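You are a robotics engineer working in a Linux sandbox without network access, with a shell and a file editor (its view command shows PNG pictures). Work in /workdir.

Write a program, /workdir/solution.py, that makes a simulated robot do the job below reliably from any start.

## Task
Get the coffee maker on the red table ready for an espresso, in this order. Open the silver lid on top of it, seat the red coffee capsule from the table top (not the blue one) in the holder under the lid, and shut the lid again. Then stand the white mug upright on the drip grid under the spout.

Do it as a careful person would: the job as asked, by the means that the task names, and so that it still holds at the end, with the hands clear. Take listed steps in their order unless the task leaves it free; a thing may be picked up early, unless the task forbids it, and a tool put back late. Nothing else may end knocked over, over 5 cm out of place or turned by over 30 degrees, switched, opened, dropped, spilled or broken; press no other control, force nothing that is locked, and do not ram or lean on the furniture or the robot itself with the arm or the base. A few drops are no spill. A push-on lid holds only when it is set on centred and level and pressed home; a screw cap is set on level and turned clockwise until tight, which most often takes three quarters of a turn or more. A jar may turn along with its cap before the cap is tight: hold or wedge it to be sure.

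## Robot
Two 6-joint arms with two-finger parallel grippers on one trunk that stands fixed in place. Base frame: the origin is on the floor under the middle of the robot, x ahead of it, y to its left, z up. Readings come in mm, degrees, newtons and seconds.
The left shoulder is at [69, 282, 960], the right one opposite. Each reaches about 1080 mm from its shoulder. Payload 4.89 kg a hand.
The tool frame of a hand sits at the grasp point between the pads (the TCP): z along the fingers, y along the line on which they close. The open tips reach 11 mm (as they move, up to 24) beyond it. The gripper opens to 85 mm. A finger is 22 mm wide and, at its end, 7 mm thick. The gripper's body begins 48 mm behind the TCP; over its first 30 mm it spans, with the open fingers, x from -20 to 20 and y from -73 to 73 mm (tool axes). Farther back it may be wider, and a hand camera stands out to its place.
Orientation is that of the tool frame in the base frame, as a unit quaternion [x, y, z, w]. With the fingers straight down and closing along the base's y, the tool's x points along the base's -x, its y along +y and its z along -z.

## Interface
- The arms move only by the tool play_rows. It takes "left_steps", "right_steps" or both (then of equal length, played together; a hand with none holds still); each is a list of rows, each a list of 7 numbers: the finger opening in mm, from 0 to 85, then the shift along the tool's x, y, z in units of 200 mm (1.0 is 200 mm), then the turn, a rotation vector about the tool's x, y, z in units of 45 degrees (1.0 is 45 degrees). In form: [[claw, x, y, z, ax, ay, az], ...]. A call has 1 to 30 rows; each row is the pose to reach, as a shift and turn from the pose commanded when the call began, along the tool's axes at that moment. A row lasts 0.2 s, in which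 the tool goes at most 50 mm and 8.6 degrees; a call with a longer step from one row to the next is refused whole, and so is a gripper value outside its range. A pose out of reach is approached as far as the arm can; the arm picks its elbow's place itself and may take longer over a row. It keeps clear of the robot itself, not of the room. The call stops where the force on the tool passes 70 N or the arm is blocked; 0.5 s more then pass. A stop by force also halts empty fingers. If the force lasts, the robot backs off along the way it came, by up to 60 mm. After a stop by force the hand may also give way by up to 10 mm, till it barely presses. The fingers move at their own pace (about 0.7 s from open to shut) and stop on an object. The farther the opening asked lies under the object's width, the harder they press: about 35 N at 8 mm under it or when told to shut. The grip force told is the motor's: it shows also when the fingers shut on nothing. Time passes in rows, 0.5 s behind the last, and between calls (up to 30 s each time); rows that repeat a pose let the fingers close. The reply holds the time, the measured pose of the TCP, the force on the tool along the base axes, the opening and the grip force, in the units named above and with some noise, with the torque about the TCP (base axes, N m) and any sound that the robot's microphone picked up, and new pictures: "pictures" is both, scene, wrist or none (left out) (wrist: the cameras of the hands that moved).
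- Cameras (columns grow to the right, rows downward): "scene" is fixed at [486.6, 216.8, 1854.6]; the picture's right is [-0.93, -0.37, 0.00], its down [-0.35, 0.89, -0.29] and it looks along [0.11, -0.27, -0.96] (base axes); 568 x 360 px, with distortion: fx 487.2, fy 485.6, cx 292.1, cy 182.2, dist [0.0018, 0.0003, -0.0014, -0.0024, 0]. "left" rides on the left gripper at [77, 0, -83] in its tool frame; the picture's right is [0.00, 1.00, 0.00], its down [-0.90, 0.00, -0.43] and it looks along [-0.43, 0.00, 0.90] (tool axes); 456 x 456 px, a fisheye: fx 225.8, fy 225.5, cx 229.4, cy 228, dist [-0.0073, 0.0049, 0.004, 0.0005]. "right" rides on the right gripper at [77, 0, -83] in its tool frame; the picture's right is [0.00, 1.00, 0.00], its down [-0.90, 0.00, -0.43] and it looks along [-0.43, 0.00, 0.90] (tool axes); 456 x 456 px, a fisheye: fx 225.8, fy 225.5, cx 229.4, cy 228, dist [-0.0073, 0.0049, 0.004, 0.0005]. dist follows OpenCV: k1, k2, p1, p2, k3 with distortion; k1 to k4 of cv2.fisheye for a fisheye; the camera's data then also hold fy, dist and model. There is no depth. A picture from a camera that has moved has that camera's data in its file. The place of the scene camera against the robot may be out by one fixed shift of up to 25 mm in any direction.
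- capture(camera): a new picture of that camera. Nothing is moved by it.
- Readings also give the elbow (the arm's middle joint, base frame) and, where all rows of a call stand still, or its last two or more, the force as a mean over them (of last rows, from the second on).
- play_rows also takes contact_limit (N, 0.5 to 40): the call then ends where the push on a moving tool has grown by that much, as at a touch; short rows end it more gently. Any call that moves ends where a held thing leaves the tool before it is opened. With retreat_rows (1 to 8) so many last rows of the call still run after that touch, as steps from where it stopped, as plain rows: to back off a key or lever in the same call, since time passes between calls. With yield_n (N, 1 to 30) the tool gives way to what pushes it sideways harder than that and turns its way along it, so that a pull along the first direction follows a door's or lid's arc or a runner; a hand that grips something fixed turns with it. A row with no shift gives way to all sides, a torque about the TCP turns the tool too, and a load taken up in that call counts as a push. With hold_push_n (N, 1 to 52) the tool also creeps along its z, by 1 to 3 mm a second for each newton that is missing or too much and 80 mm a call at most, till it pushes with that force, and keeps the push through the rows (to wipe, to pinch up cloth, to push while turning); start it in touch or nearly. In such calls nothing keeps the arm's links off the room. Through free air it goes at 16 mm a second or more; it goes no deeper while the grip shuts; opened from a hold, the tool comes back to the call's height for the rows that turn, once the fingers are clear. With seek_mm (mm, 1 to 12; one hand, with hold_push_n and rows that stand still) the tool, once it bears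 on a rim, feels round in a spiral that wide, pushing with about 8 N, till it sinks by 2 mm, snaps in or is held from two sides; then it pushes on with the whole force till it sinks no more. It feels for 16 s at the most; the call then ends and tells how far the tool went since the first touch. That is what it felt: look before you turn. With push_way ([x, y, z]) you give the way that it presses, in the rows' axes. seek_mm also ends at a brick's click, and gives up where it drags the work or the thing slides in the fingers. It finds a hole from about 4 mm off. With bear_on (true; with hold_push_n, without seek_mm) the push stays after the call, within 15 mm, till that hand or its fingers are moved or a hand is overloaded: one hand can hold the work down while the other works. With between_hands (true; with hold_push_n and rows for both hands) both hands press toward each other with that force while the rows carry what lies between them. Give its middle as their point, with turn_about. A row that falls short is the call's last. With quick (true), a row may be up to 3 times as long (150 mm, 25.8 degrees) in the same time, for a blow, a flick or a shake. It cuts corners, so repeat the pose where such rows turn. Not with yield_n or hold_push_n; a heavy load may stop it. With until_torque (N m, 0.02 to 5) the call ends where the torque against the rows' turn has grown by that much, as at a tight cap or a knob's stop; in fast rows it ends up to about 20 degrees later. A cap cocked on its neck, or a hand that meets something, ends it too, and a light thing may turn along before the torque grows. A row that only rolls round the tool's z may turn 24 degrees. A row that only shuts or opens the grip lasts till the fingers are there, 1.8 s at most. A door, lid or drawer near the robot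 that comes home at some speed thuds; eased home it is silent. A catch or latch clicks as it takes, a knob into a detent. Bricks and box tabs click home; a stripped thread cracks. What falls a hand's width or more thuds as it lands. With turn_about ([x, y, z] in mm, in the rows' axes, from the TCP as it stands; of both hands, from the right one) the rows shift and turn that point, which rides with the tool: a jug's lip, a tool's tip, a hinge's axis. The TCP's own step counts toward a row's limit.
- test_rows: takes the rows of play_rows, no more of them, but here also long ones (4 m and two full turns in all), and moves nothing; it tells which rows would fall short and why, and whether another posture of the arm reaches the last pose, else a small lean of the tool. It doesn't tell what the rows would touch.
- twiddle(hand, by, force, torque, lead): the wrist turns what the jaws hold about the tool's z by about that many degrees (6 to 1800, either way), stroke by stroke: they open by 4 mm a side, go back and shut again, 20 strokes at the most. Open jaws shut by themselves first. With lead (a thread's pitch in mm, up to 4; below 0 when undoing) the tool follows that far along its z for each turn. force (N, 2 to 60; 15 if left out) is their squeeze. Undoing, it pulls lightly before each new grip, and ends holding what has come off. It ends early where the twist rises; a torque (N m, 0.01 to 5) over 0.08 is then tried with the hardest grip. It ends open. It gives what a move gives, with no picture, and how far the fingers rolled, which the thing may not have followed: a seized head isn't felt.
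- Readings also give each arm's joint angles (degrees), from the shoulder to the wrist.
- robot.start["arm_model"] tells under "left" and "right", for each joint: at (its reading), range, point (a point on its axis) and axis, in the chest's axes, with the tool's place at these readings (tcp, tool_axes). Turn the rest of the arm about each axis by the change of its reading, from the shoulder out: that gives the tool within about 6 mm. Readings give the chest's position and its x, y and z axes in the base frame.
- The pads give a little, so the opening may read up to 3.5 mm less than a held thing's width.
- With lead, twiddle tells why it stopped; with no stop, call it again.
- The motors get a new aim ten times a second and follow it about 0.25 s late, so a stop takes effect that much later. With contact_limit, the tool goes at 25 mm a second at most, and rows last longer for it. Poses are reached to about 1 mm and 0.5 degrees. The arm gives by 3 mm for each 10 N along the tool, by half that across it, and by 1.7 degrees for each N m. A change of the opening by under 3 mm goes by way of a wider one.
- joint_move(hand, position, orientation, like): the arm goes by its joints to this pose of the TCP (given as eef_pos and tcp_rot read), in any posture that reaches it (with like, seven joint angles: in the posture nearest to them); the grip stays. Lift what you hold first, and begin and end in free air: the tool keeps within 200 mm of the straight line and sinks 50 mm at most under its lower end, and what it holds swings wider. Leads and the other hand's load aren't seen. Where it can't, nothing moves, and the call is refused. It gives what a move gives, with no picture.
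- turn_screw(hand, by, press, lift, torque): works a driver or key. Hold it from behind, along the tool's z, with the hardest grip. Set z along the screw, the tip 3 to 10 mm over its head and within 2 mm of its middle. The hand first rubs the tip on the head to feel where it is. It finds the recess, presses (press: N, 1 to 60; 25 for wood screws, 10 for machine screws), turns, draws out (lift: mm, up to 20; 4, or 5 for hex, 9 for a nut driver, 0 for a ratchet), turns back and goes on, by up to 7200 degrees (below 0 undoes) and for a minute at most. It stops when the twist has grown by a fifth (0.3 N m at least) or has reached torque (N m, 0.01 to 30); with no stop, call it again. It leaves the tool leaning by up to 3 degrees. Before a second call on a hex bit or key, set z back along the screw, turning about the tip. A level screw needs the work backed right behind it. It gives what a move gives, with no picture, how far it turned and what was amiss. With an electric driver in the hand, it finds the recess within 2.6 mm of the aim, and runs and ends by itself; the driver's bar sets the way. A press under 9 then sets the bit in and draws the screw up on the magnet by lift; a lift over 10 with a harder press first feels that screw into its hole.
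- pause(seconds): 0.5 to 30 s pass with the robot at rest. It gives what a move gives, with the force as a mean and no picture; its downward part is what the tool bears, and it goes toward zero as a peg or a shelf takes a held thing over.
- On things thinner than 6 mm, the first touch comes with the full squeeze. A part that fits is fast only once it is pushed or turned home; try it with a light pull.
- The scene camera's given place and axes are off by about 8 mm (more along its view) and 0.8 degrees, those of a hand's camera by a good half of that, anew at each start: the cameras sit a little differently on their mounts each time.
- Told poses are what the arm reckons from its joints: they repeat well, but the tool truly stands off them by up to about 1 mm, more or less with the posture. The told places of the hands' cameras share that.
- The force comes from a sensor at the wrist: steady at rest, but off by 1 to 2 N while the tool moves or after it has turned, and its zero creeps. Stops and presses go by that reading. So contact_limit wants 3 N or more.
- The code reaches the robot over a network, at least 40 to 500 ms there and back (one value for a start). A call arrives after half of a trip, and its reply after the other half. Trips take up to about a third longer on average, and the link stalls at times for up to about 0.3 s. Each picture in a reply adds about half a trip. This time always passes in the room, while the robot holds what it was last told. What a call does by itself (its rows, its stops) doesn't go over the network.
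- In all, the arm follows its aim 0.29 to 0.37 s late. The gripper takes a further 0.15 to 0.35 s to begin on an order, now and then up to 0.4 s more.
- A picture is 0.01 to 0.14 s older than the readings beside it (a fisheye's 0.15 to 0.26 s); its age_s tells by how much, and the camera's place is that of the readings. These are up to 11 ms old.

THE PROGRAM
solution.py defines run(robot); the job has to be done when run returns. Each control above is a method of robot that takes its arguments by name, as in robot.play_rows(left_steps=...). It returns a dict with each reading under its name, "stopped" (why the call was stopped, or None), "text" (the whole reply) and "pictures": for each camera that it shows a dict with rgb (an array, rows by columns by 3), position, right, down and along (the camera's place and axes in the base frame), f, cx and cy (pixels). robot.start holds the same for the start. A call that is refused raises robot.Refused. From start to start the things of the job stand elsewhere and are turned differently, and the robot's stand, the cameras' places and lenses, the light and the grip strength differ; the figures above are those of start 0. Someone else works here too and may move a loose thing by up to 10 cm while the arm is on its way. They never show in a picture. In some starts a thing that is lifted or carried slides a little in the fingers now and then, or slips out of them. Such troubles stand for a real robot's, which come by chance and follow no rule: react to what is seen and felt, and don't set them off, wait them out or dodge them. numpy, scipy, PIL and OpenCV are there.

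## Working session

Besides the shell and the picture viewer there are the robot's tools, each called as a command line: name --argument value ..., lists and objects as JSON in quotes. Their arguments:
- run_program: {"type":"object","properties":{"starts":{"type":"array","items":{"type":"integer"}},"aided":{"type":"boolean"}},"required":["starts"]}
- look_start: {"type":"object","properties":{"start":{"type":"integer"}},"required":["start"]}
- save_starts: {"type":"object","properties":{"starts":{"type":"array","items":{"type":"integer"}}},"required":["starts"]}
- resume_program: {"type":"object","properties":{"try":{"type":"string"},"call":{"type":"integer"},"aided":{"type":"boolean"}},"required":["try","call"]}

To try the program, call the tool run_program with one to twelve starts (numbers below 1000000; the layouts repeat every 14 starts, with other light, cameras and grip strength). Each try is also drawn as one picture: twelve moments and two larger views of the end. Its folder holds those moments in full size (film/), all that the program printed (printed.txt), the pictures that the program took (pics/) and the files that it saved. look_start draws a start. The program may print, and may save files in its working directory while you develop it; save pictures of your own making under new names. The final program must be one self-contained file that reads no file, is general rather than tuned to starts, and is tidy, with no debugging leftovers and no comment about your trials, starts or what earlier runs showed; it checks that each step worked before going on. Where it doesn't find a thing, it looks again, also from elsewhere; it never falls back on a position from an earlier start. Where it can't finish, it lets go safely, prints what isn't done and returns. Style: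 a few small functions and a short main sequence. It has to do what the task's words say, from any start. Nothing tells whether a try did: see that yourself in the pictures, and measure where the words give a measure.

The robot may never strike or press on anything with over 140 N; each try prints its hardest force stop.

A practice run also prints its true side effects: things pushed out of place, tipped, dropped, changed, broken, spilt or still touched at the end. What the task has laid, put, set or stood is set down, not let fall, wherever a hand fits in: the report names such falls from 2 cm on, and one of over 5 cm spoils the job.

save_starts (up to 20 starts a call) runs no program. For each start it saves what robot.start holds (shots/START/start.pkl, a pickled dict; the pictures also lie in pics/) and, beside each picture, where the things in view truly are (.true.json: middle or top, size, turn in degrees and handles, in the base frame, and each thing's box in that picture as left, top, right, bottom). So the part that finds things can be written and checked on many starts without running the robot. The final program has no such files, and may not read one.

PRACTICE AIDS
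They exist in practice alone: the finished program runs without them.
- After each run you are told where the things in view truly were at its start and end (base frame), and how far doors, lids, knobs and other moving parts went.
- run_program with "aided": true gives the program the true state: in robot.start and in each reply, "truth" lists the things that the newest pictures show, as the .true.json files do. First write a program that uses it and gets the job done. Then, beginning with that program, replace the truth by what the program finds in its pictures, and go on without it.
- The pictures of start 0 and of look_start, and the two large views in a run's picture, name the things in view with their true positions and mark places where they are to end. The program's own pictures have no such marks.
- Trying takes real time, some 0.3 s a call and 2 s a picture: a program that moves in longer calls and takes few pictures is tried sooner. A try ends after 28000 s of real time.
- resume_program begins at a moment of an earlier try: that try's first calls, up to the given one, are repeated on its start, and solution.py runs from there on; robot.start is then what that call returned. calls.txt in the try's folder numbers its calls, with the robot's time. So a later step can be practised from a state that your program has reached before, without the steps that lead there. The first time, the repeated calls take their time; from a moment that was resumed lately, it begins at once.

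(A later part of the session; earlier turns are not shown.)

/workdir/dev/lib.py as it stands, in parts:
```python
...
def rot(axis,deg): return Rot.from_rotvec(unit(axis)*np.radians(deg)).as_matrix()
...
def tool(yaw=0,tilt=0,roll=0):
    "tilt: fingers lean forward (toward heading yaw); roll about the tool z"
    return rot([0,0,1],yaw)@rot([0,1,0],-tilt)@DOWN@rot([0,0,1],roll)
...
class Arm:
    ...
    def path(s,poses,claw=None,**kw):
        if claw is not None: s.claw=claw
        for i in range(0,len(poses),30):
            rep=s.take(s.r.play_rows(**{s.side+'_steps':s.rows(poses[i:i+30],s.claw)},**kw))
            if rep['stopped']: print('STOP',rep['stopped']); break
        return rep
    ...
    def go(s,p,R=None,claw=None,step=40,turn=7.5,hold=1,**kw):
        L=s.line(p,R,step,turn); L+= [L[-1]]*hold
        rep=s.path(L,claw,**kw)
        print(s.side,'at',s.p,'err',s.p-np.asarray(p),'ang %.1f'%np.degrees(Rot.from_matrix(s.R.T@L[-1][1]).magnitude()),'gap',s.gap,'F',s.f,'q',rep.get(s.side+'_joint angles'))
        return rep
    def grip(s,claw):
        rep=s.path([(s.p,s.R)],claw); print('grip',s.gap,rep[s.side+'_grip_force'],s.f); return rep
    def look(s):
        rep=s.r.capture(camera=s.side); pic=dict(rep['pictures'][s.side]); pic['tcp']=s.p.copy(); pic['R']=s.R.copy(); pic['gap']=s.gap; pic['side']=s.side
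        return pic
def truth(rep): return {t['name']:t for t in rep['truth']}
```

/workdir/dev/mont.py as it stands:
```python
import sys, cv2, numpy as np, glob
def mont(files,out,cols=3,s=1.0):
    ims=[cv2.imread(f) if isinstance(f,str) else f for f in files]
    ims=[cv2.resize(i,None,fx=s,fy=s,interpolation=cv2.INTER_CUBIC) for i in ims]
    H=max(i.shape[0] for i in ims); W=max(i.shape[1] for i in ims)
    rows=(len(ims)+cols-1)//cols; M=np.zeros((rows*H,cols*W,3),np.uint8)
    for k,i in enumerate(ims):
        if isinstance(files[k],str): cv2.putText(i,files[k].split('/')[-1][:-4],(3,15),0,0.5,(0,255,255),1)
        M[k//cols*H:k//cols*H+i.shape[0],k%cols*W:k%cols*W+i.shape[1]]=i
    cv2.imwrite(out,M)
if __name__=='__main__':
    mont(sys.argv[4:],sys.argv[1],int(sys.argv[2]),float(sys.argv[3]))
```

View /workdir/v/a.png

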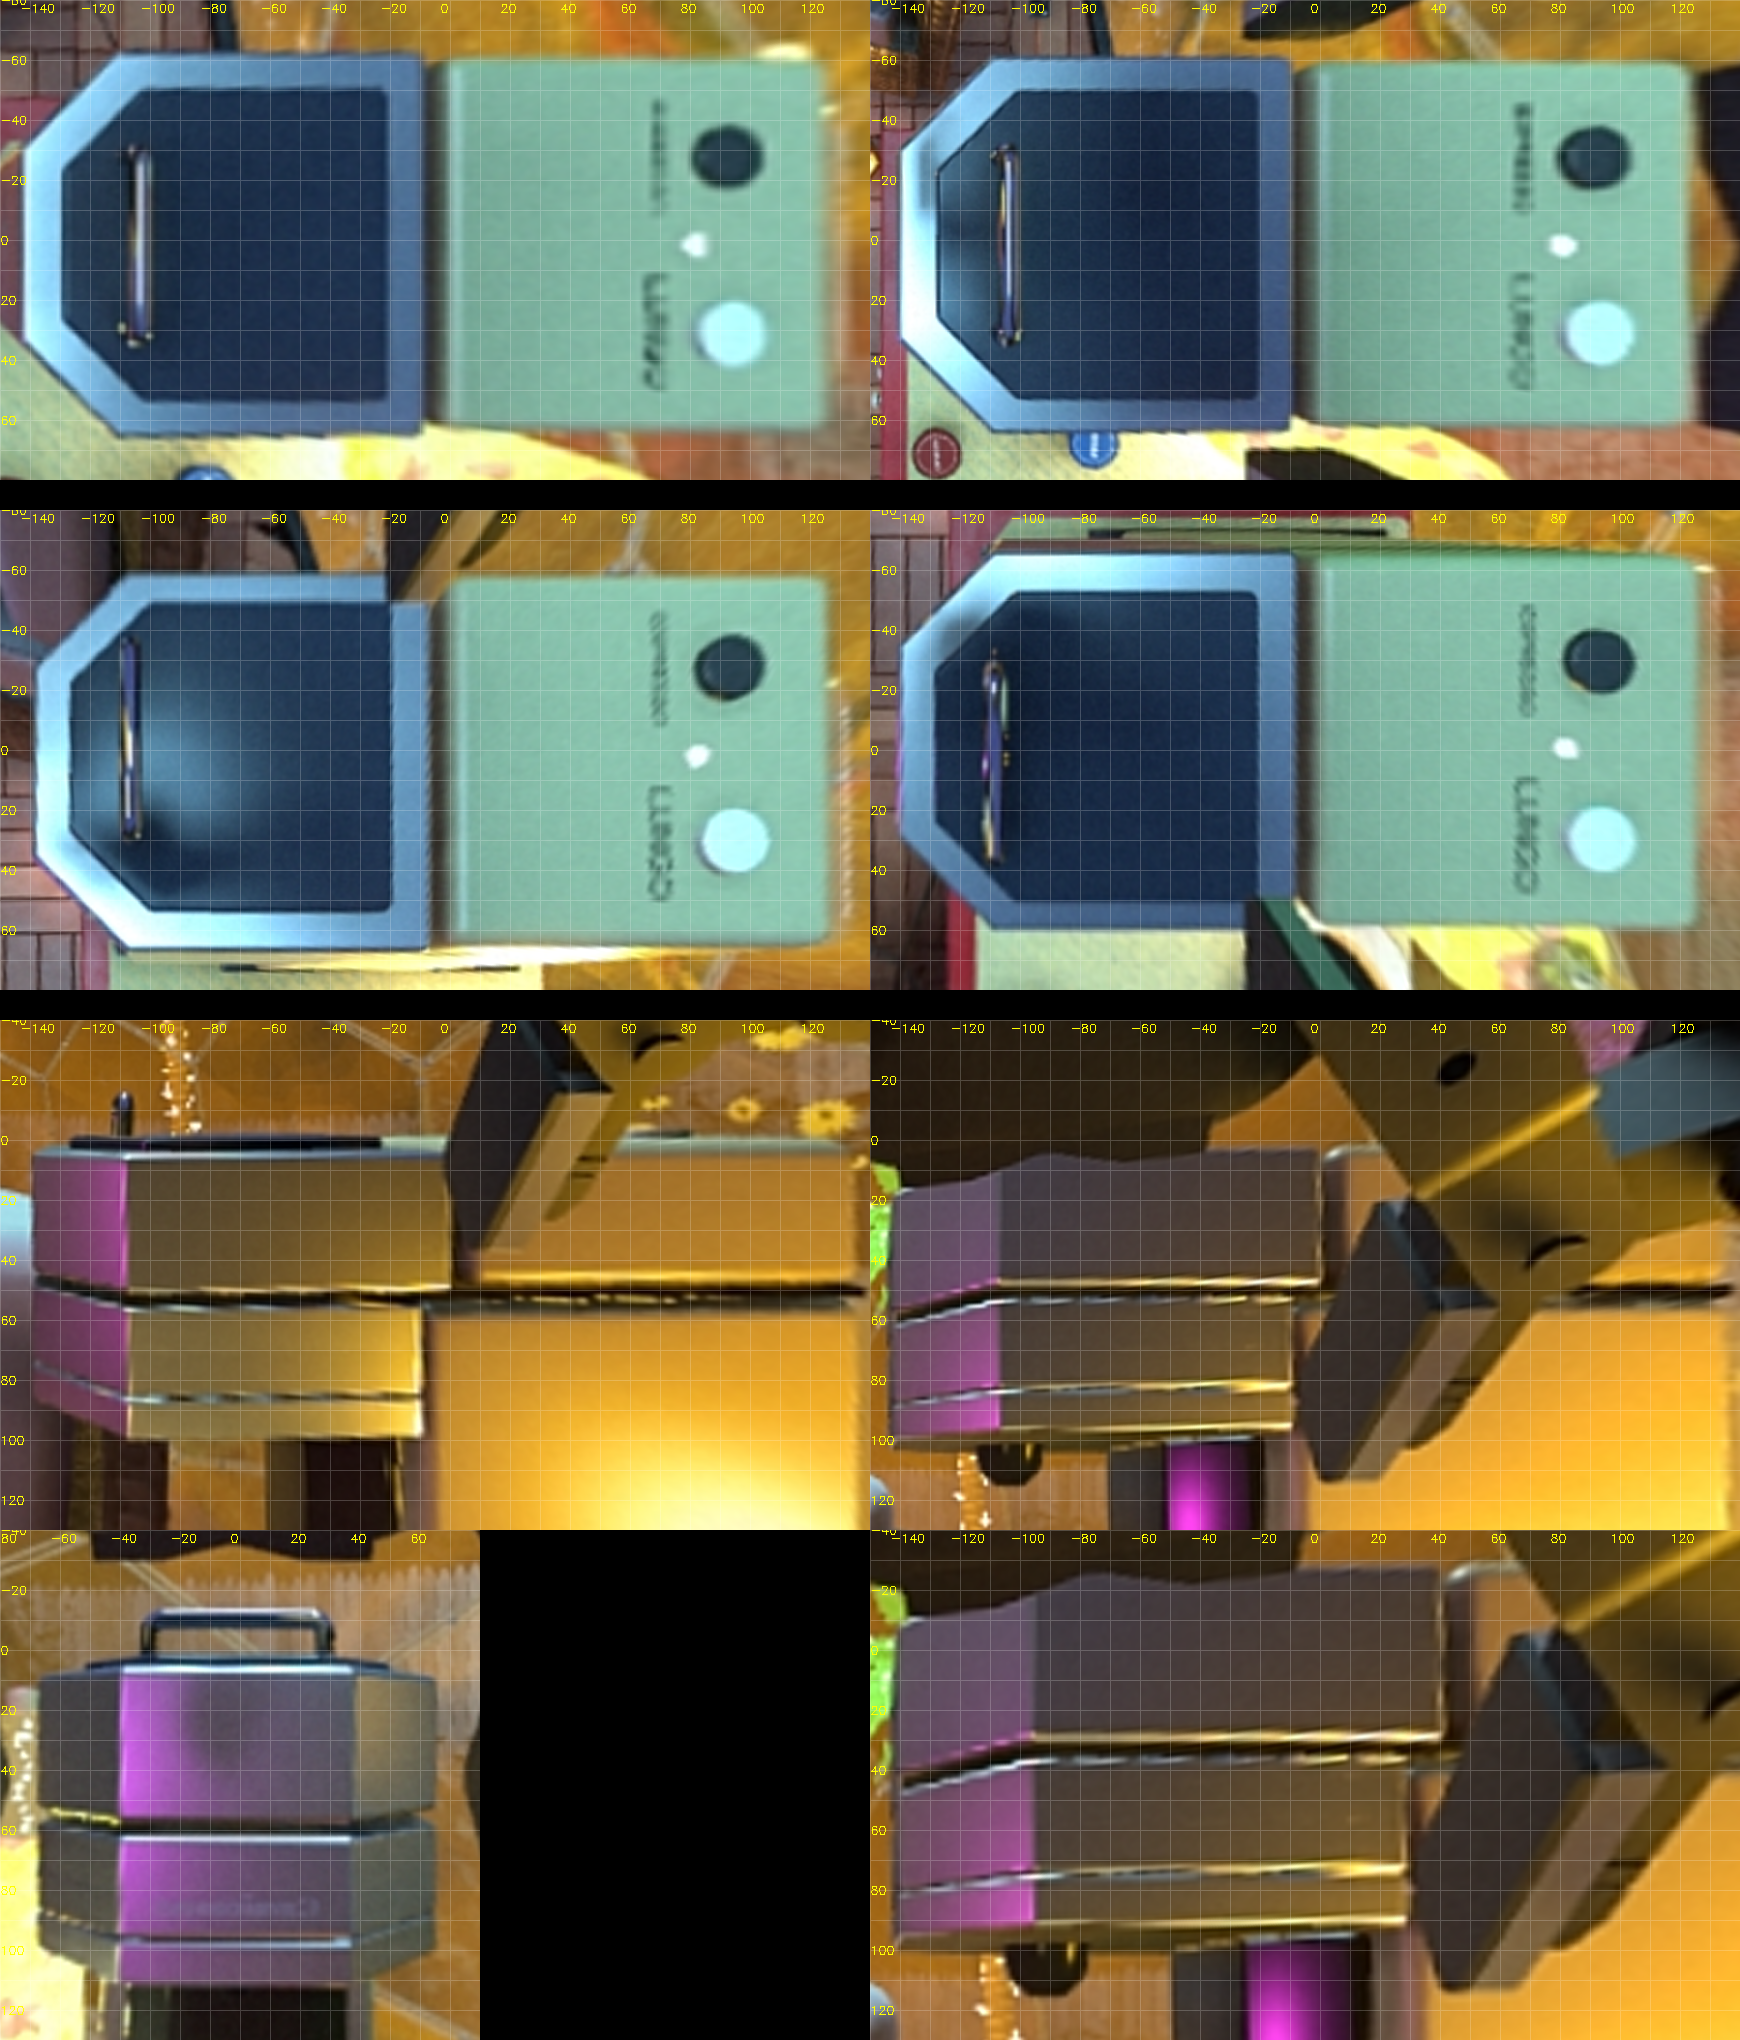

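```bash
cd /workdir; cat > dev/e2.py <<'EOF'
def run(robot):
    T=truth(robot.start); piv=np.array(T['coffee maker lid']['pivot'])
    L=Arm(robot,'left'); R=Arm(robot,'right'); pics=[]
    R.go(piv+[-170,-230,30],tool(60,45))
    def pose(phi,tilt,back=16):
        Rt=tool(0,tilt,90); bar=piv+rot([0,1,0],phi)@[-106,0,16]
        return bar-Rt[:,2]*back,Rt
    L.go(*pose(0,35,70),claw=30)
    pics.append(L.look())
    L.go(*pose(0,35),step=15,contact_limit=8)
    pics.append(L.look())
    L.grip(0)
    pics.append(L.look()); pics.append(R.look())
    for a,b in [(0,4),(4,10),(10,20),(20,32),(32,45)]:
        ph=np.linspace(a,b,5)[1:]
        rep=L.path([pose(f,35-f*0.5) for f in ph]+[pose(b,35-b*.5)]*2)
        print(b,L.p-pose(b,35-b*.5)[0],L.f,rep['left_moment'],L.gap,[l for l in rep['text'].split('\n') if 'sound' in l or 'click' in l])
    pics.append(R.look()); print(robot.capture(camera='scene')['truth'][0])
    L.grip(25); print(robot.capture(camera='scene')['truth'][0])
    L.go(*pose(45,12,60)); robot.pause(seconds=2); print(robot.capture(camera='scene')['truth'][0])
    pics.append(R.look())
    pickle.dump(pics,open('e2.pkl','wb'))
EOF
cat dev/lib.py dev/e2.py > solution.py
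```

```text
(no output)
```

run_program --starts '[0]' --aided true

```text
start 0: the program ran to its end; ended at 29 s after 21 calls; force stops 0; side effects: none; picture: runs/003_start0/film.png
truly, at the start (base frame, mm): coffee maker lid middle [728.0, 135.0, 1003.0], turned to -0.0 degrees (shut 0.0, open 100.0); coffee capsule middle [717.0, -11.0, 734.0], turned -49.0 degrees; mug middle [803.0, -152.0, 769.0], turned -140.0 degrees; coffee maker cup stand top [708.0, 134.0, 732.0], turned -90.0 degrees
truly, at the end (base frame, mm): coffee maker lid middle [734.0, 135.0, 1051.0], turned to 40.1 degrees (shut 0.0, open 100.0); coffee capsule middle [719.0, -11.0, 734.0], turned -49.0 degrees; mug middle [805.0, -152.0, 769.0], turned -140.0 degrees; coffee maker cup stand top [712.0, 134.0, 732.0], turned -90.0 degrees; lungo button middle [897.0, 105.0, 1028.0], slid to -0.0 (shut 0.0, open 2.0); espresso button middle [898.0, 165.0, 1027.0], slid to -0.0 (shut 0.0, open 2.0); capsule coffee maker middle [840.0, 134.0, 873.0], turned -90.0 degrees; yellow bottle lamp button middle [986.0, -30.0, 1035.0], slid to -0.0 (shut 0.0, open 2.0); coffee capsule middle [832.0, -50.0, 735.0], turned -90.0 degrees; drip grid middle [713.0, 134.0, 729.0], turned -90.0 degrees; woven table mat middle [856.0, -76.0, 698.0], turned -90.0 degrees; drip pan middle [713.0, 134.0, 727.0], turned -90.0 degrees; water tank middle [978.0, 134.0, 852.0], turned -90.0 degrees; yellow bottle lamp middle [987.0, -30.0, 878.0], turned -70.0 degrees
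truly, parts that move: coffee maker lid turns from 0 (shut) to 100 (open) degrees: -0 at the start, -0 to 43.2 on the way, 40.1 at the end; lungo button slides from 0 (shut) to 2 (open) mm: -0 at the start, -0 to -0 on the way, -0 at the end; yellow bottle lamp button slides from 0 (shut) to 2 (open) mm: -0 at the start, -0 to -0 on the way, -0 at the end; espresso button slides from 0 (shut) to 2 (open) mm: -0 at the start, -0 to -0 on the way, -0 at the end
right at [ 624.7  -94.8 1053.6] err [-0.3  0.2 -0.4] ang 0.1 gap 85.3 F [-0.8  0.9 -2. ] q [5.0, 9.7, 0.0, 111.6, 151.1, 54.6, -45.4]
left at [ 648.7  135.  1096.8] err [-0.1  0.  -0.5] ang 0.3 gap 30.4 F [-2.4 -1.  -1.3] q [17.9, 9.0, 0.0, 101.9, 144.4, 100.3, -75.1]
STOP stopped in row 5 (left hand): the force on the tool changed by as much as was asked; the commanded pose now lies on the row's line, as far along as the tool got
left at [ 678.3  134.8 1058.1] err [-1.5 -0.2  5. ] ang 0.3 gap 30.0 F [ 0.3 -0.3  2. ] q [16.8, 14.4, 0.0, 101.4, 149.5, 99.4, -76.4]
grip 6.7 34.7 [-2.8  0.2  0.1]
4 [-3.1 -0.2 -1.4] [-10.8   0.1  -4.2] [0.0, 0.29, 0.27] 6.7 []
10 [-1.3 -0.2  2.8] [-14.7   0.2   0. ] [-0.06, 0.16, 0.05] 6.7 []
20 [-0.1  0.2  2.3] [-15.8   1.    5.4] [0.09, 0.18, 0.0] 6.7 []
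32 [0.6 0.2 1.7] [-11.7   1.4   6.6] [0.07, 0.25, -0.05] 6.7 []
45 [0.1 0.2 1.3] [-11.3   1.2   8.6] [0.08, 0.15, -0.06] 6.7 []
{'name': 'coffee maker lid', 'centre': [735.0, 135.0, 1054.0], 'handles': [[733.0, 136.0, 1109.0]], 'moves': 'turns', 'axis': [0.0, 1.0, 0.0], 'pivot': [798.0, 135.0, 1024.0], 'now': 43.2, 'shut_open': [0.0, 100.0]}
grip 25.2 0.1 [-0.2  0.5 -0.4]
{'name': 'coffee maker lid', 'centre': [734.0, 135.0, 1051.0], 'handles': [[729.0, 136.0, 1105.0]], 'moves': 'turns', 'axis': [0.0, 1.0, 0.0], 'pivot': [798.0, 135.0, 1024.0], 'now': 40.1, 'shut_open': [0.0, 100.0]}
left at [ 722.4  134.8 1163.6] err [ 3.5 -0.2 -5.4] ang 0.3 gap 25.2 F [ 0.9  0.4 -0.5] q [13.5, 23.8, 0.0, 61.7, 97.5, 92.7, -76.9]
{'name': 'coffee maker lid', 'centre': [734.0, 135.0, 1051.0], 'handles': [[729.0, 136.0, 1105.0]], 'moves': 'turns', 'axis': [0.0, 1.0, 0.0], 'pivot': [798.0, 135.0, 1024.0], 'now': 40.1, 'shut_open': [0.0, 100.0]}
```

```bash
cd /workdir; ls runs/003_start0/pics/; python3 dev/mont.py v/a.png 3 1.3 $(ls runs/003_start0/pics/*.png | tail -n +4)
```

```text
000_left.json
000_left.png
000_right.json
000_right.png
000_scene.json
000_scene.png
004_left.json
004_left.png
006_left.json
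006_left.png
009_left.json
009_left.png
010_right.json
010_right.png
017_right.json
017_right.png
018_scene.json
018_scene.png
020_scene.json
020_scene.png
023_scene.json
023_scene.png
024_right.json
024_right.png
```

View /workdir/v/a.png

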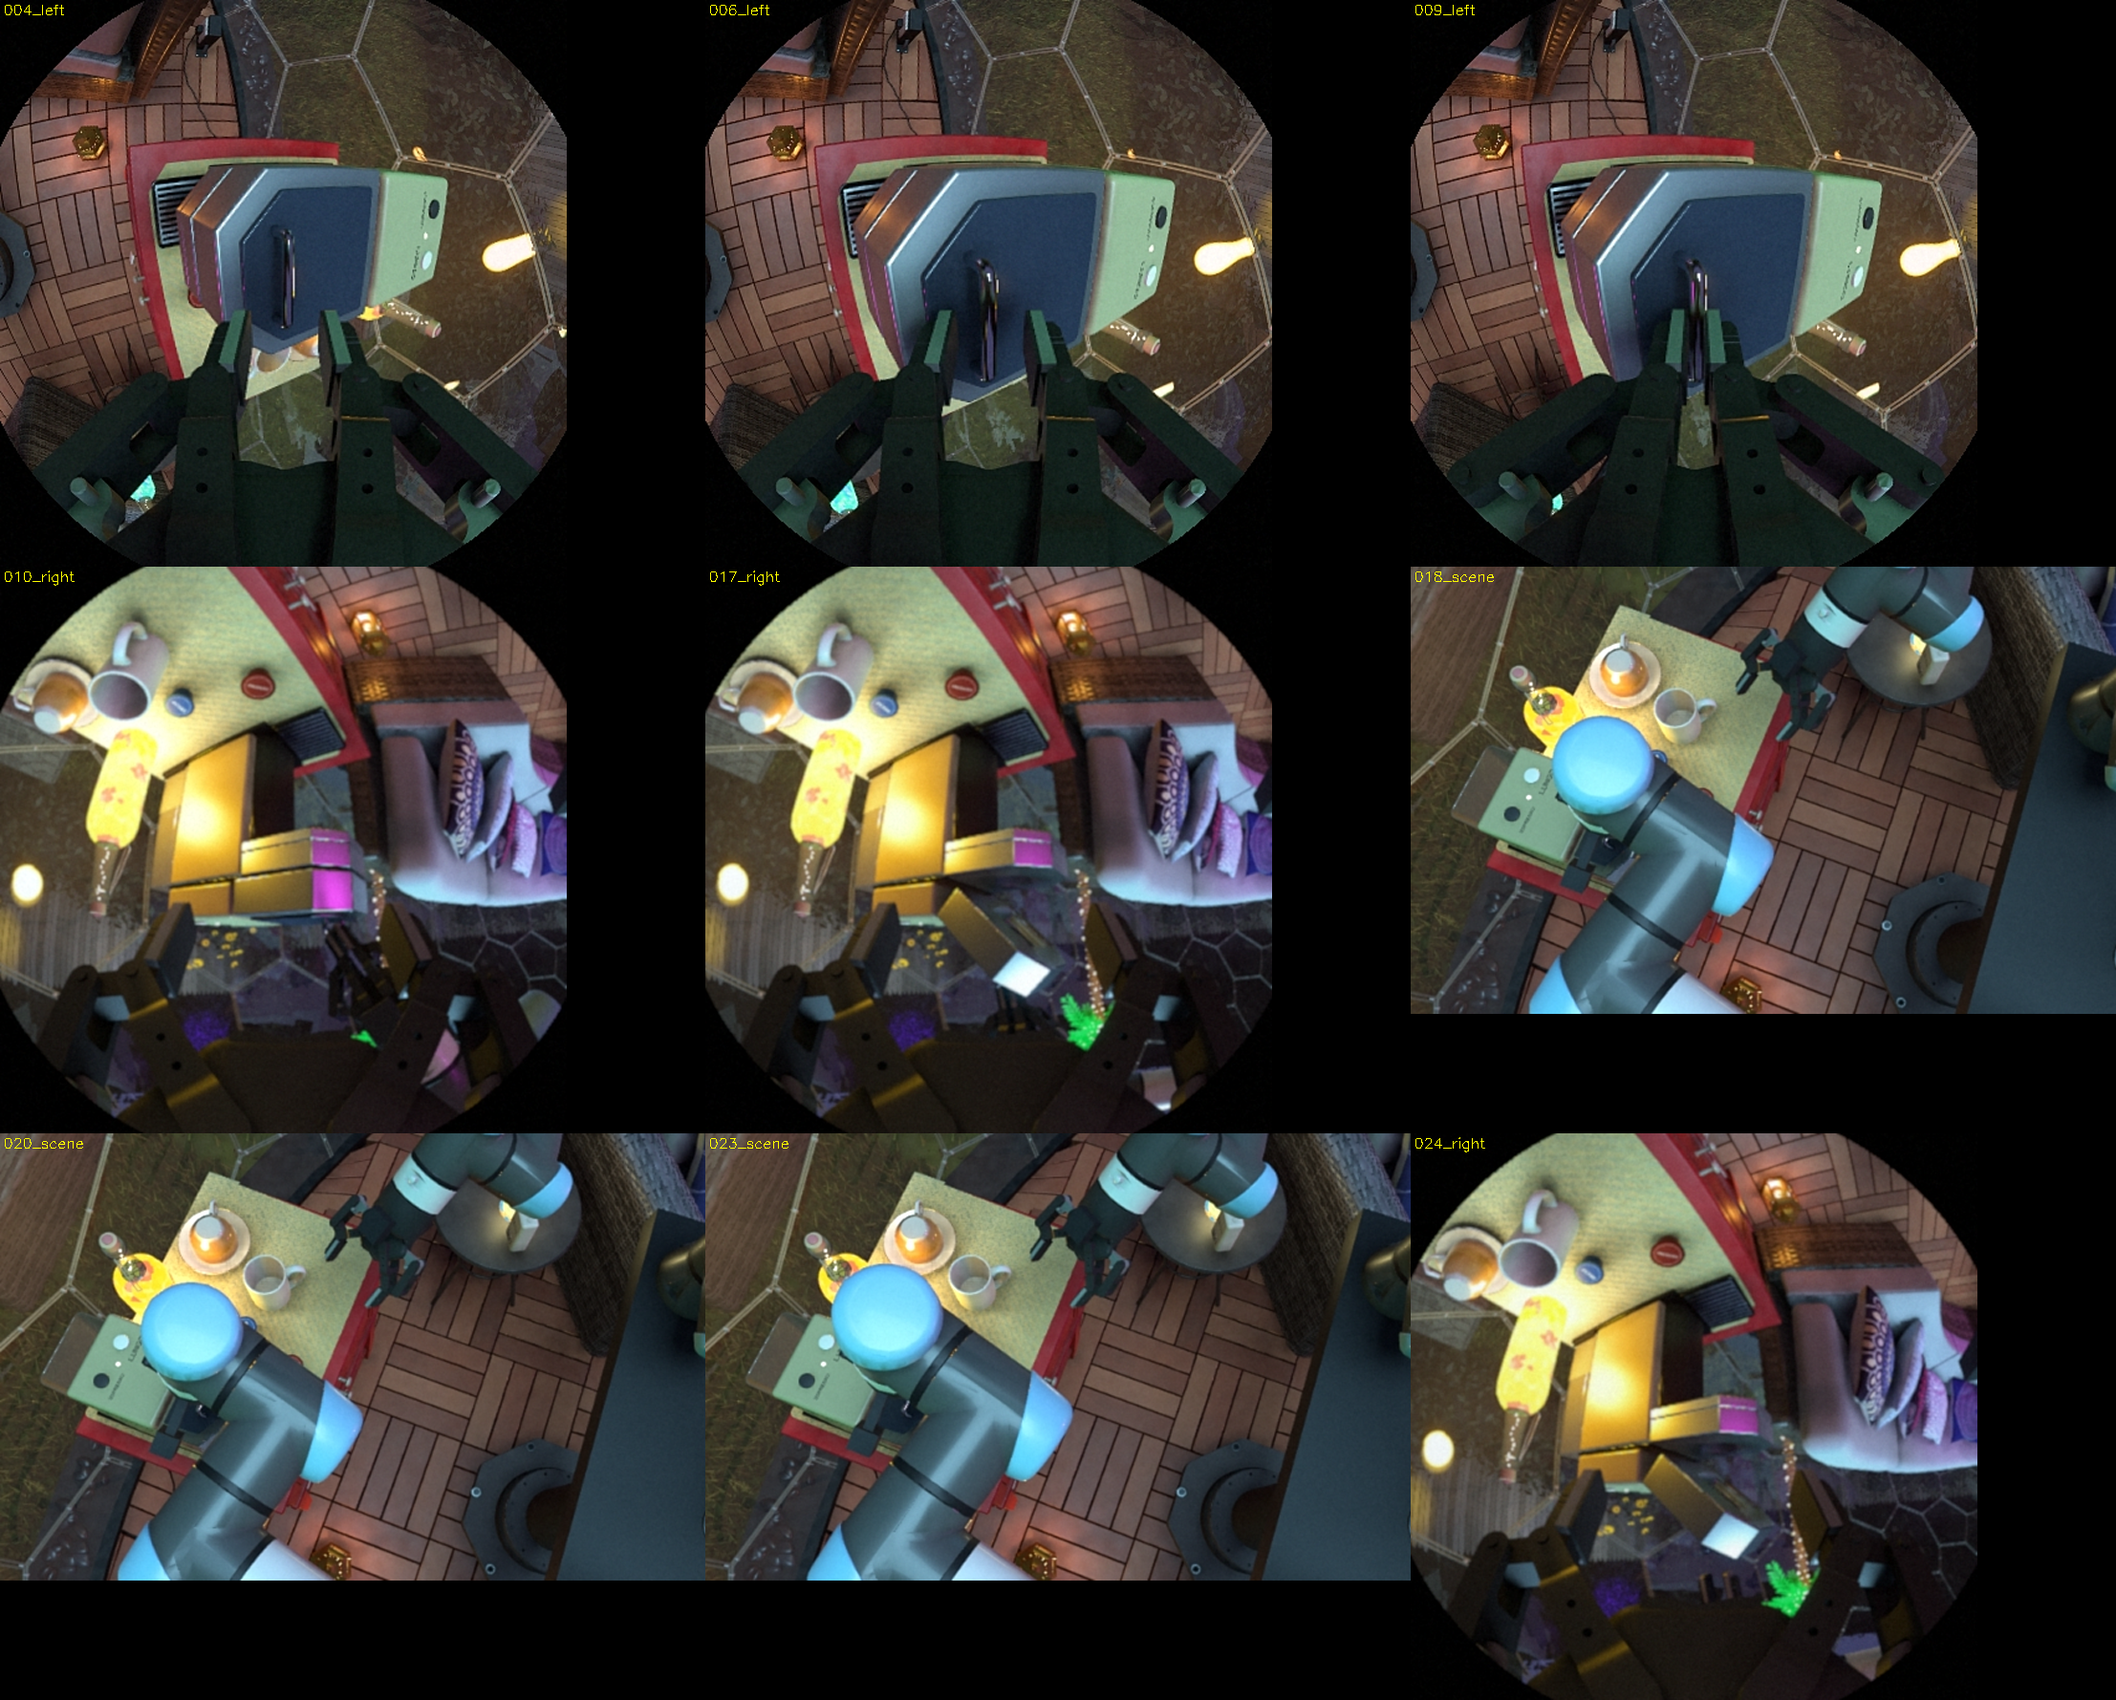

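View /workdir/runs/003_start0/film.png

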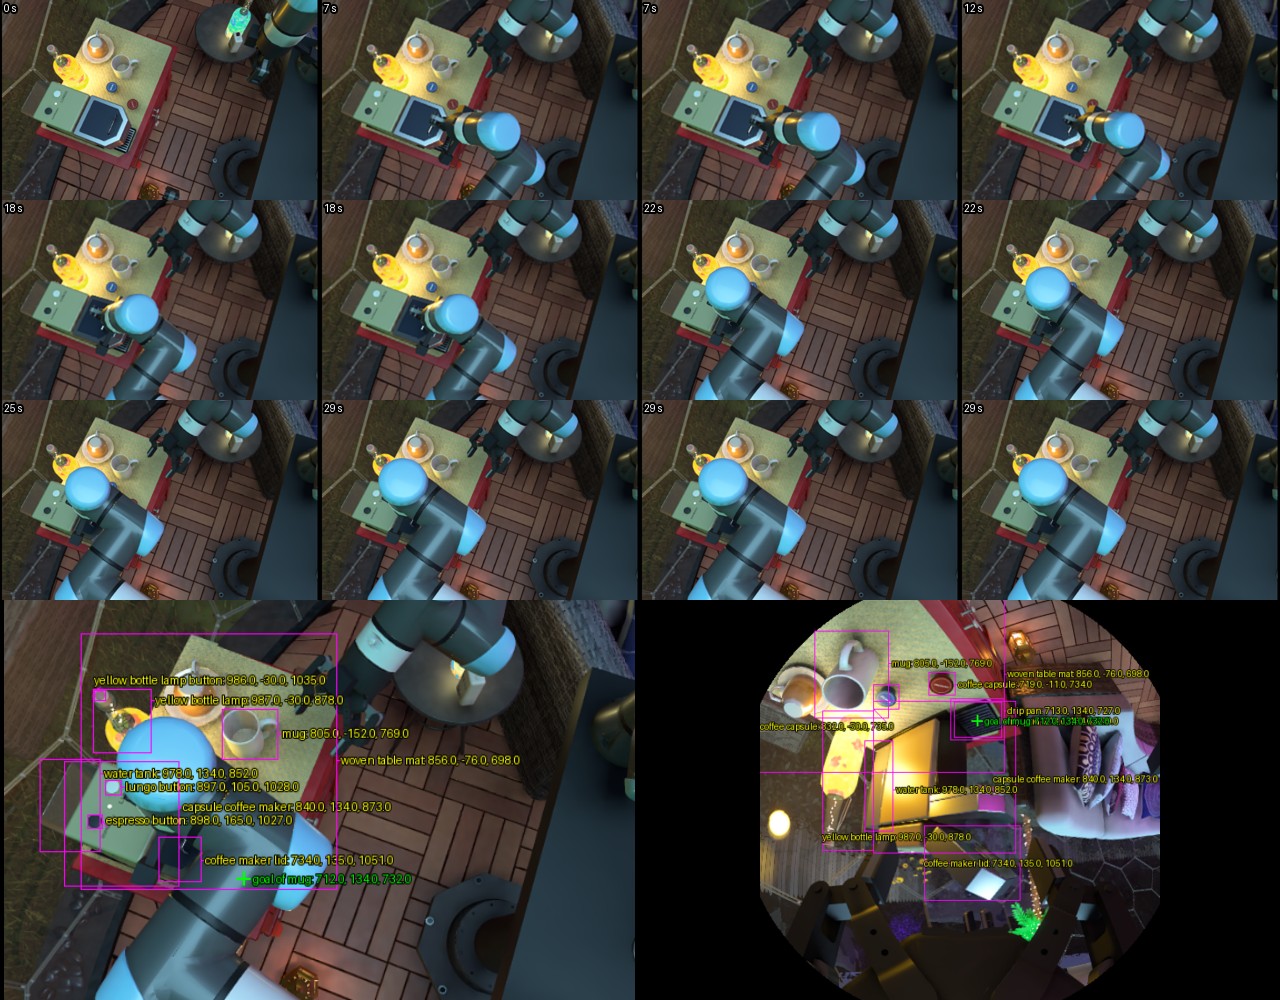

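```bash
cd /workdir; cat runs/003_start0/calls.txt; cat > dev/e3.py <<'EOF'
def run(robot):
    piv=np.array([798,135,1024.])
    L=Arm(robot,'left'); R=Arm(robot,'right'); pics=[]
    R.go([450,-250,1150],tool(0,0))
    L.go(piv+[-170,0,150],tool(0,20,90),claw=0)
    L.go(piv+[-230,0,60],tool(0,45,0)); pics.append(L.look())
    L.go(piv+[-190,0,10],tool(0,70,0)); pics.append(L.look())
    def pose(phi,d,tilt=75):
        Rt=tool(0,tilt,0); tip=piv+rot([0,1,0],phi)@[-132,0,-48-d]
        return tip-Rt[:,2]*24,Rt
    L.go(*pose(40,12)); pics.append(L.look())
    for a,b in [(40,50),(50,60),(60,70),(70,80),(80,90),(90,97),(97,103)]:
        rep=L.path([pose(f,3) for f in np.linspace(a,b,4)[1:]],contact_limit=10)
        print(b,L.p-pose(b,3)[0],L.f,robot.capture(camera='scene')['truth'][0])
    pics.append(L.look())
    L.go(piv+[-200,0,130],tool(0,45,0),claw=85); pics.append(L.look())
    L.go(piv+[-130,0,90],tool(0,25,0)); pics.append(L.look())
    L.go(piv+[-110,0,30],tool(0,15,0)); pics.append(L.look())
    L.go(piv+[-160,0,-10],tool(0,45,0)); pics.append(L.look())
    L.go(piv+[-130,0,30],tool(0,20,0)); 
    L.go(piv+[-130,0,30],tool(0,20,90),claw=50); pics.append(L.look())
    pickle.dump(pics,open('e3.pkl','wb'))
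EOF
cat dev/lib.py dev/e3.py > solution.py
```

```text
1 3.0 s play_rows
2 6.5 s play_rows
3 6.7 s capture
4 9.9 s play_rows
5 10.0 s capture
6 11.7 s play_rows
7 11.8 s capture
8 12.0 s capture
9 14.1 s play_rows
10 16.1 s play_rows
11 18.1 s play_rows
12 20.1 s play_rows
13 22.1 s play_rows
14 22.2 s capture
15 22.4 s capture
16 24.7 s play_rows
17 24.8 s capture
18 26.2 s play_rows
19 28.9 s pause
20 29.0 s capture
21 29.2 s capture
```

resume_program --try "003_start0" --call 20 --aided true

```text
start 0: the program ran to its end; ended at 69 s after 34 calls; force stops 0; side effects: none; picture: runs/004_start0/film.png
truly, at the start (base frame, mm): coffee maker lid middle [728.0, 135.0, 1003.0], turned to -0.0 degrees (shut 0.0, open 100.0); coffee capsule middle [717.0, -11.0, 734.0], turned -49.0 degrees; mug middle [803.0, -152.0, 769.0], turned -140.0 degrees; coffee maker cup stand top [708.0, 134.0, 732.0], turned -90.0 degrees
truly, at the end (base frame, mm): coffee maker lid middle [790.0, 135.0, 1093.0], turned to 100.0 degrees (shut 0.0, open 100.0); coffee capsule middle [720.0, -11.0, 734.0], turned -49.0 degrees; capsule holder top [723.0, 135.0, 958.0], turned -90.0 degrees; mug middle [805.0, -152.0, 769.0], turned -140.0 degrees; coffee maker cup stand top [712.0, 134.0, 732.0], turned -90.0 degrees; lungo button middle [898.0, 105.0, 1028.0], slid to -0.0 (shut 0.0, open 2.0); espresso button middle [898.0, 165.0, 1027.0], slid to -0.0 (shut 0.0, open 2.0); capsule coffee maker middle [841.0, 134.0, 873.0], turned -90.0 degrees; drip grid middle [713.0, 134.0, 729.0], turned -90.0 degrees; drip pan middle [713.0, 134.0, 727.0], turned -90.0 degrees; yellow bottle lamp button middle [986.0, -30.0, 1035.0], slid to -0.0 (shut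 0.0, open 2.0); water tank middle [979.0, 134.0, 852.0], turned -90.0 degrees; coffee capsule middle [833.0, -50.0, 735.0], turned -90.0 degrees; yellow bottle lamp middle [987.0, -30.0, 878.0], turned -70.0 degrees; woven table mat middle [857.0, -76.0, 698.0], turned -90.0 degrees
truly, parts that move: coffee maker lid turns from 0 (shut) to 100 (open) degrees: -0 at the start, -0 to 100 on the way, 100 at the end; lungo button slides from 0 (shut) to 2 (open) mm: -0 at the start, -0 to -0 on the way, -0 at the end; yellow bottle lamp button slides from 0 (shut) to 2 (open) mm: -0 at the start, -0 to -0 on the way, -0 at the end; espresso button slides from 0 (shut) to 2 (open) mm: -0 at the start, -0 to -0 on the way, -0 at the end
'centre': [741.0, 135.0, 1064.0], 'handles': [[747.0, 136.0, 1118.0]], 'moves': 'turns', 'axis': [0.0, 1.0, 0.0], 'pivot': [798.0, 135.0, 1024.0], 'now': 52.3, 'shut_open': [0.0, 100.0]}
60 [-0.1 -0.6  0.7] [-1.   0.1  0.3] {'name': 'coffee maker lid', 'centre': [748.0, 135.0, 1073.0], 'handles': [[764.0, 135.0, 1126.0]], 'moves': 'turns', 'axis': [0.0, 1.0, 0.0], 'pivot': [798.0, 135.0, 1024.0], 'now': 61.9, 'shut_open': [0.0, 100.0]}
70 [-0.  -0.3 -0.5] [-1.2 -0.1 -1.4] {'name': 'coffee maker lid', 'centre': [757.0, 135.0, 1080.0], 'handles': [[781.0, 135.0, 1130.0]], 'moves': 'turns', 'axis': [0.0, 1.0, 0.0], 'pivot': [798.0, 135.0, 1024.0], 'now': 71.0, 'shut_open': [0.0, 100.0]}
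80 [-0.2  0.8  0.9] [-0.7  0.   0.7] {'name': 'coffee maker lid', 'centre': [766.0, 135.0, 1086.0], 'handles': [[798.0, 135.0, 1131.0]], 'moves': 'turns', 'axis': [0.0, 1.0, 0.0], 'pivot': [798.0, 135.0, 1024.0], 'now': 80.2, 'shut_open': [0.0, 100.0]}
90 [-0.2 -0.7 -0.2] [-1.   0.8 -0.2] {'name': 'coffee maker lid', 'centre': [777.0, 135.0, 1091.0], 'handles': [[815.0, 135.0, 1130.0]], 'moves': 'turns', 'axis': [0.0, 1.0, 0.0], 'pivot': [798.0, 135.0, 1024.0], 'now': 89.6, 'shut_open': [0.0, 100.0]}
97 [ 0.2  0.3 -0.4] [-1.3 -1.   0.2] {'name': 'coffee maker lid', 'centre': [785.0, 135.0, 1093.0], 'handles': [[827.0, 135.0, 1127.0]], 'moves': 'turns', 'axis': [0.0, 1.0, 0.0], 'pivot': [799.0, 135.0, 1024.0], 'now': 96.3, 'shut_open': [0.0, 100.0]}
103 [-2.8 -0.6  0.1] [-9.7  0.4 -2.2] {'name': 'coffee maker lid', 'centre': [791.0, 135.0, 1094.0], 'handles': [[835.0, 135.0, 1126.0]], 'moves': 'turns', 'axis': [0.0, 1.0, 0.0], 'pivot': [799.0, 135.0, 1024.0], 'now': 100.0, 'shut_open': [0.0, 100.0]}
left at [ 601.1  135.6 1154.1] err [3.1 0.6 0.1] ang 0.2 gap 84.8 F [ 0.2 -0.7 -0.8] q [20.8, 0.4, 0.0, 108.7, 152.3, 104.5, 15.1]
left at [ 668.   135.2 1114. ] err [0.  0.2 0. ] ang 0.2 gap 84.8 F [-0.6 -0.1 -0.3] q [16.0, 12.3, 0.0, 89.8, 126.1, 96.6, 14.7]
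left at [ 688.3  135.1 1053.4] err [ 0.3  0.1 -0.6] ang 0.3 gap 84.8 F [-1.  -1.1 -0.2] q [14.6, 19.7, 0.0, 84.7, 118.8, 94.1, 14.1]
left at [ 638.   135.2 1014.7] err [0.  0.2 0.7] ang 0.1 gap 84.8 F [-0.1 -0.8 -0.1] q [19.3, 14.6, 0.0, 115.8, 173.8, 103.5, 13.8]
left at [ 667.9  134.9 1053.8] err [-0.1 -0.1 -0.2] ang 0.3 gap 84.8 F [ 0.1 -1.5 -0.3] q [15.5, 15.6, 0.0, 92.5, 127.7, 95.1, 14.7]
left at [ 668.2  134.9 1054.1] err [ 0.2 -0.1  0.1] ang 0.2 gap 50.0 F [-3.  -2.1 -1.8] q [15.5, 15.8, 0.0, 92.1, 127.0, 95.2, -75.5]
```

```bash
cd /workdir; head -c 1200 runs/004_start0/printed.txt; python3 dev/mont.py v/a.png 3 1.3 $(ls runs/004_start0/pics/*left.png | tail -n 9)
```

```text
right at [ 450.  -249.6 1149.8] err [ 0.   0.4 -0.2] ang 0.3 gap 85.3 F [0.4 0.2 0.3] q [5.2, -12.0, 0.0, 99.7, 87.8, 89.9, 5.1]
left at [ 628.4  134.  1174.5] err [ 0.4 -1.   0.5] ang 0.3 gap 0.0 F [ 0.6  0.2 -0.1] q [16.7, 8.4, 0.0, 83.1, 110.4, 95.7, -74.1]
left at [ 567.5  135.3 1084.4] err [-0.5  0.3  0.4] ang 0.3 gap 0.0 F [3.4 1.4 1.7] q [22.5, 1.0, 0.0, 119.2, 162.9, 105.7, 16.6]
left at [ 608.1  134.9 1033.6] err [ 0.1 -0.1 -0.4] ang 0.3 gap 0.0 F [2.8 2.  1.9] q [23.4, 22.0, 0.0, 125.4, 215.6, 111.9, 8.2]
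left at [ 634.9  135.2 1068.9] err [-0.2  0.2 -0.2] ang 0.2 gap 0.0 F [3.1 2.3 1.3] q [22.3, 22.8, 0.0, 121.0, 217.6, 111.5, 5.9]
50 [ 0.1  0.7 -0.4] [-1.   0.  -1.7] {'name': 'coffee maker lid', 'centre': [741.0, 135.0, 1064.0], 'handles': [[747.0, 136.0, 1118.0]], 'moves': 'turns', 'axis': [0.0, 1.0, 0.0], 'pivot': [798.0, 135.0, 1024.0], 'now': 52.3, 'shut_open': [0.0, 100.0]}
60 [-0.1 -0.6  0.7] [-1.   0.1  0.3] {'name': 'coffee maker lid', 'centre': [748.0, 135.0, 1073.0], 'handles': [[764.0, 135.0, 1126.0]], 'moves': 'turns', 'axis': [0.0, 1.0, 0.0], 'pivot': [798.0, 135.0, 1024.0], 'now': 61.9, 'shut_open': [0.0, 100.0]}
70 [-0.  -0.3 -0.5] [-1.2 -0.1 -1.4] {'name
```

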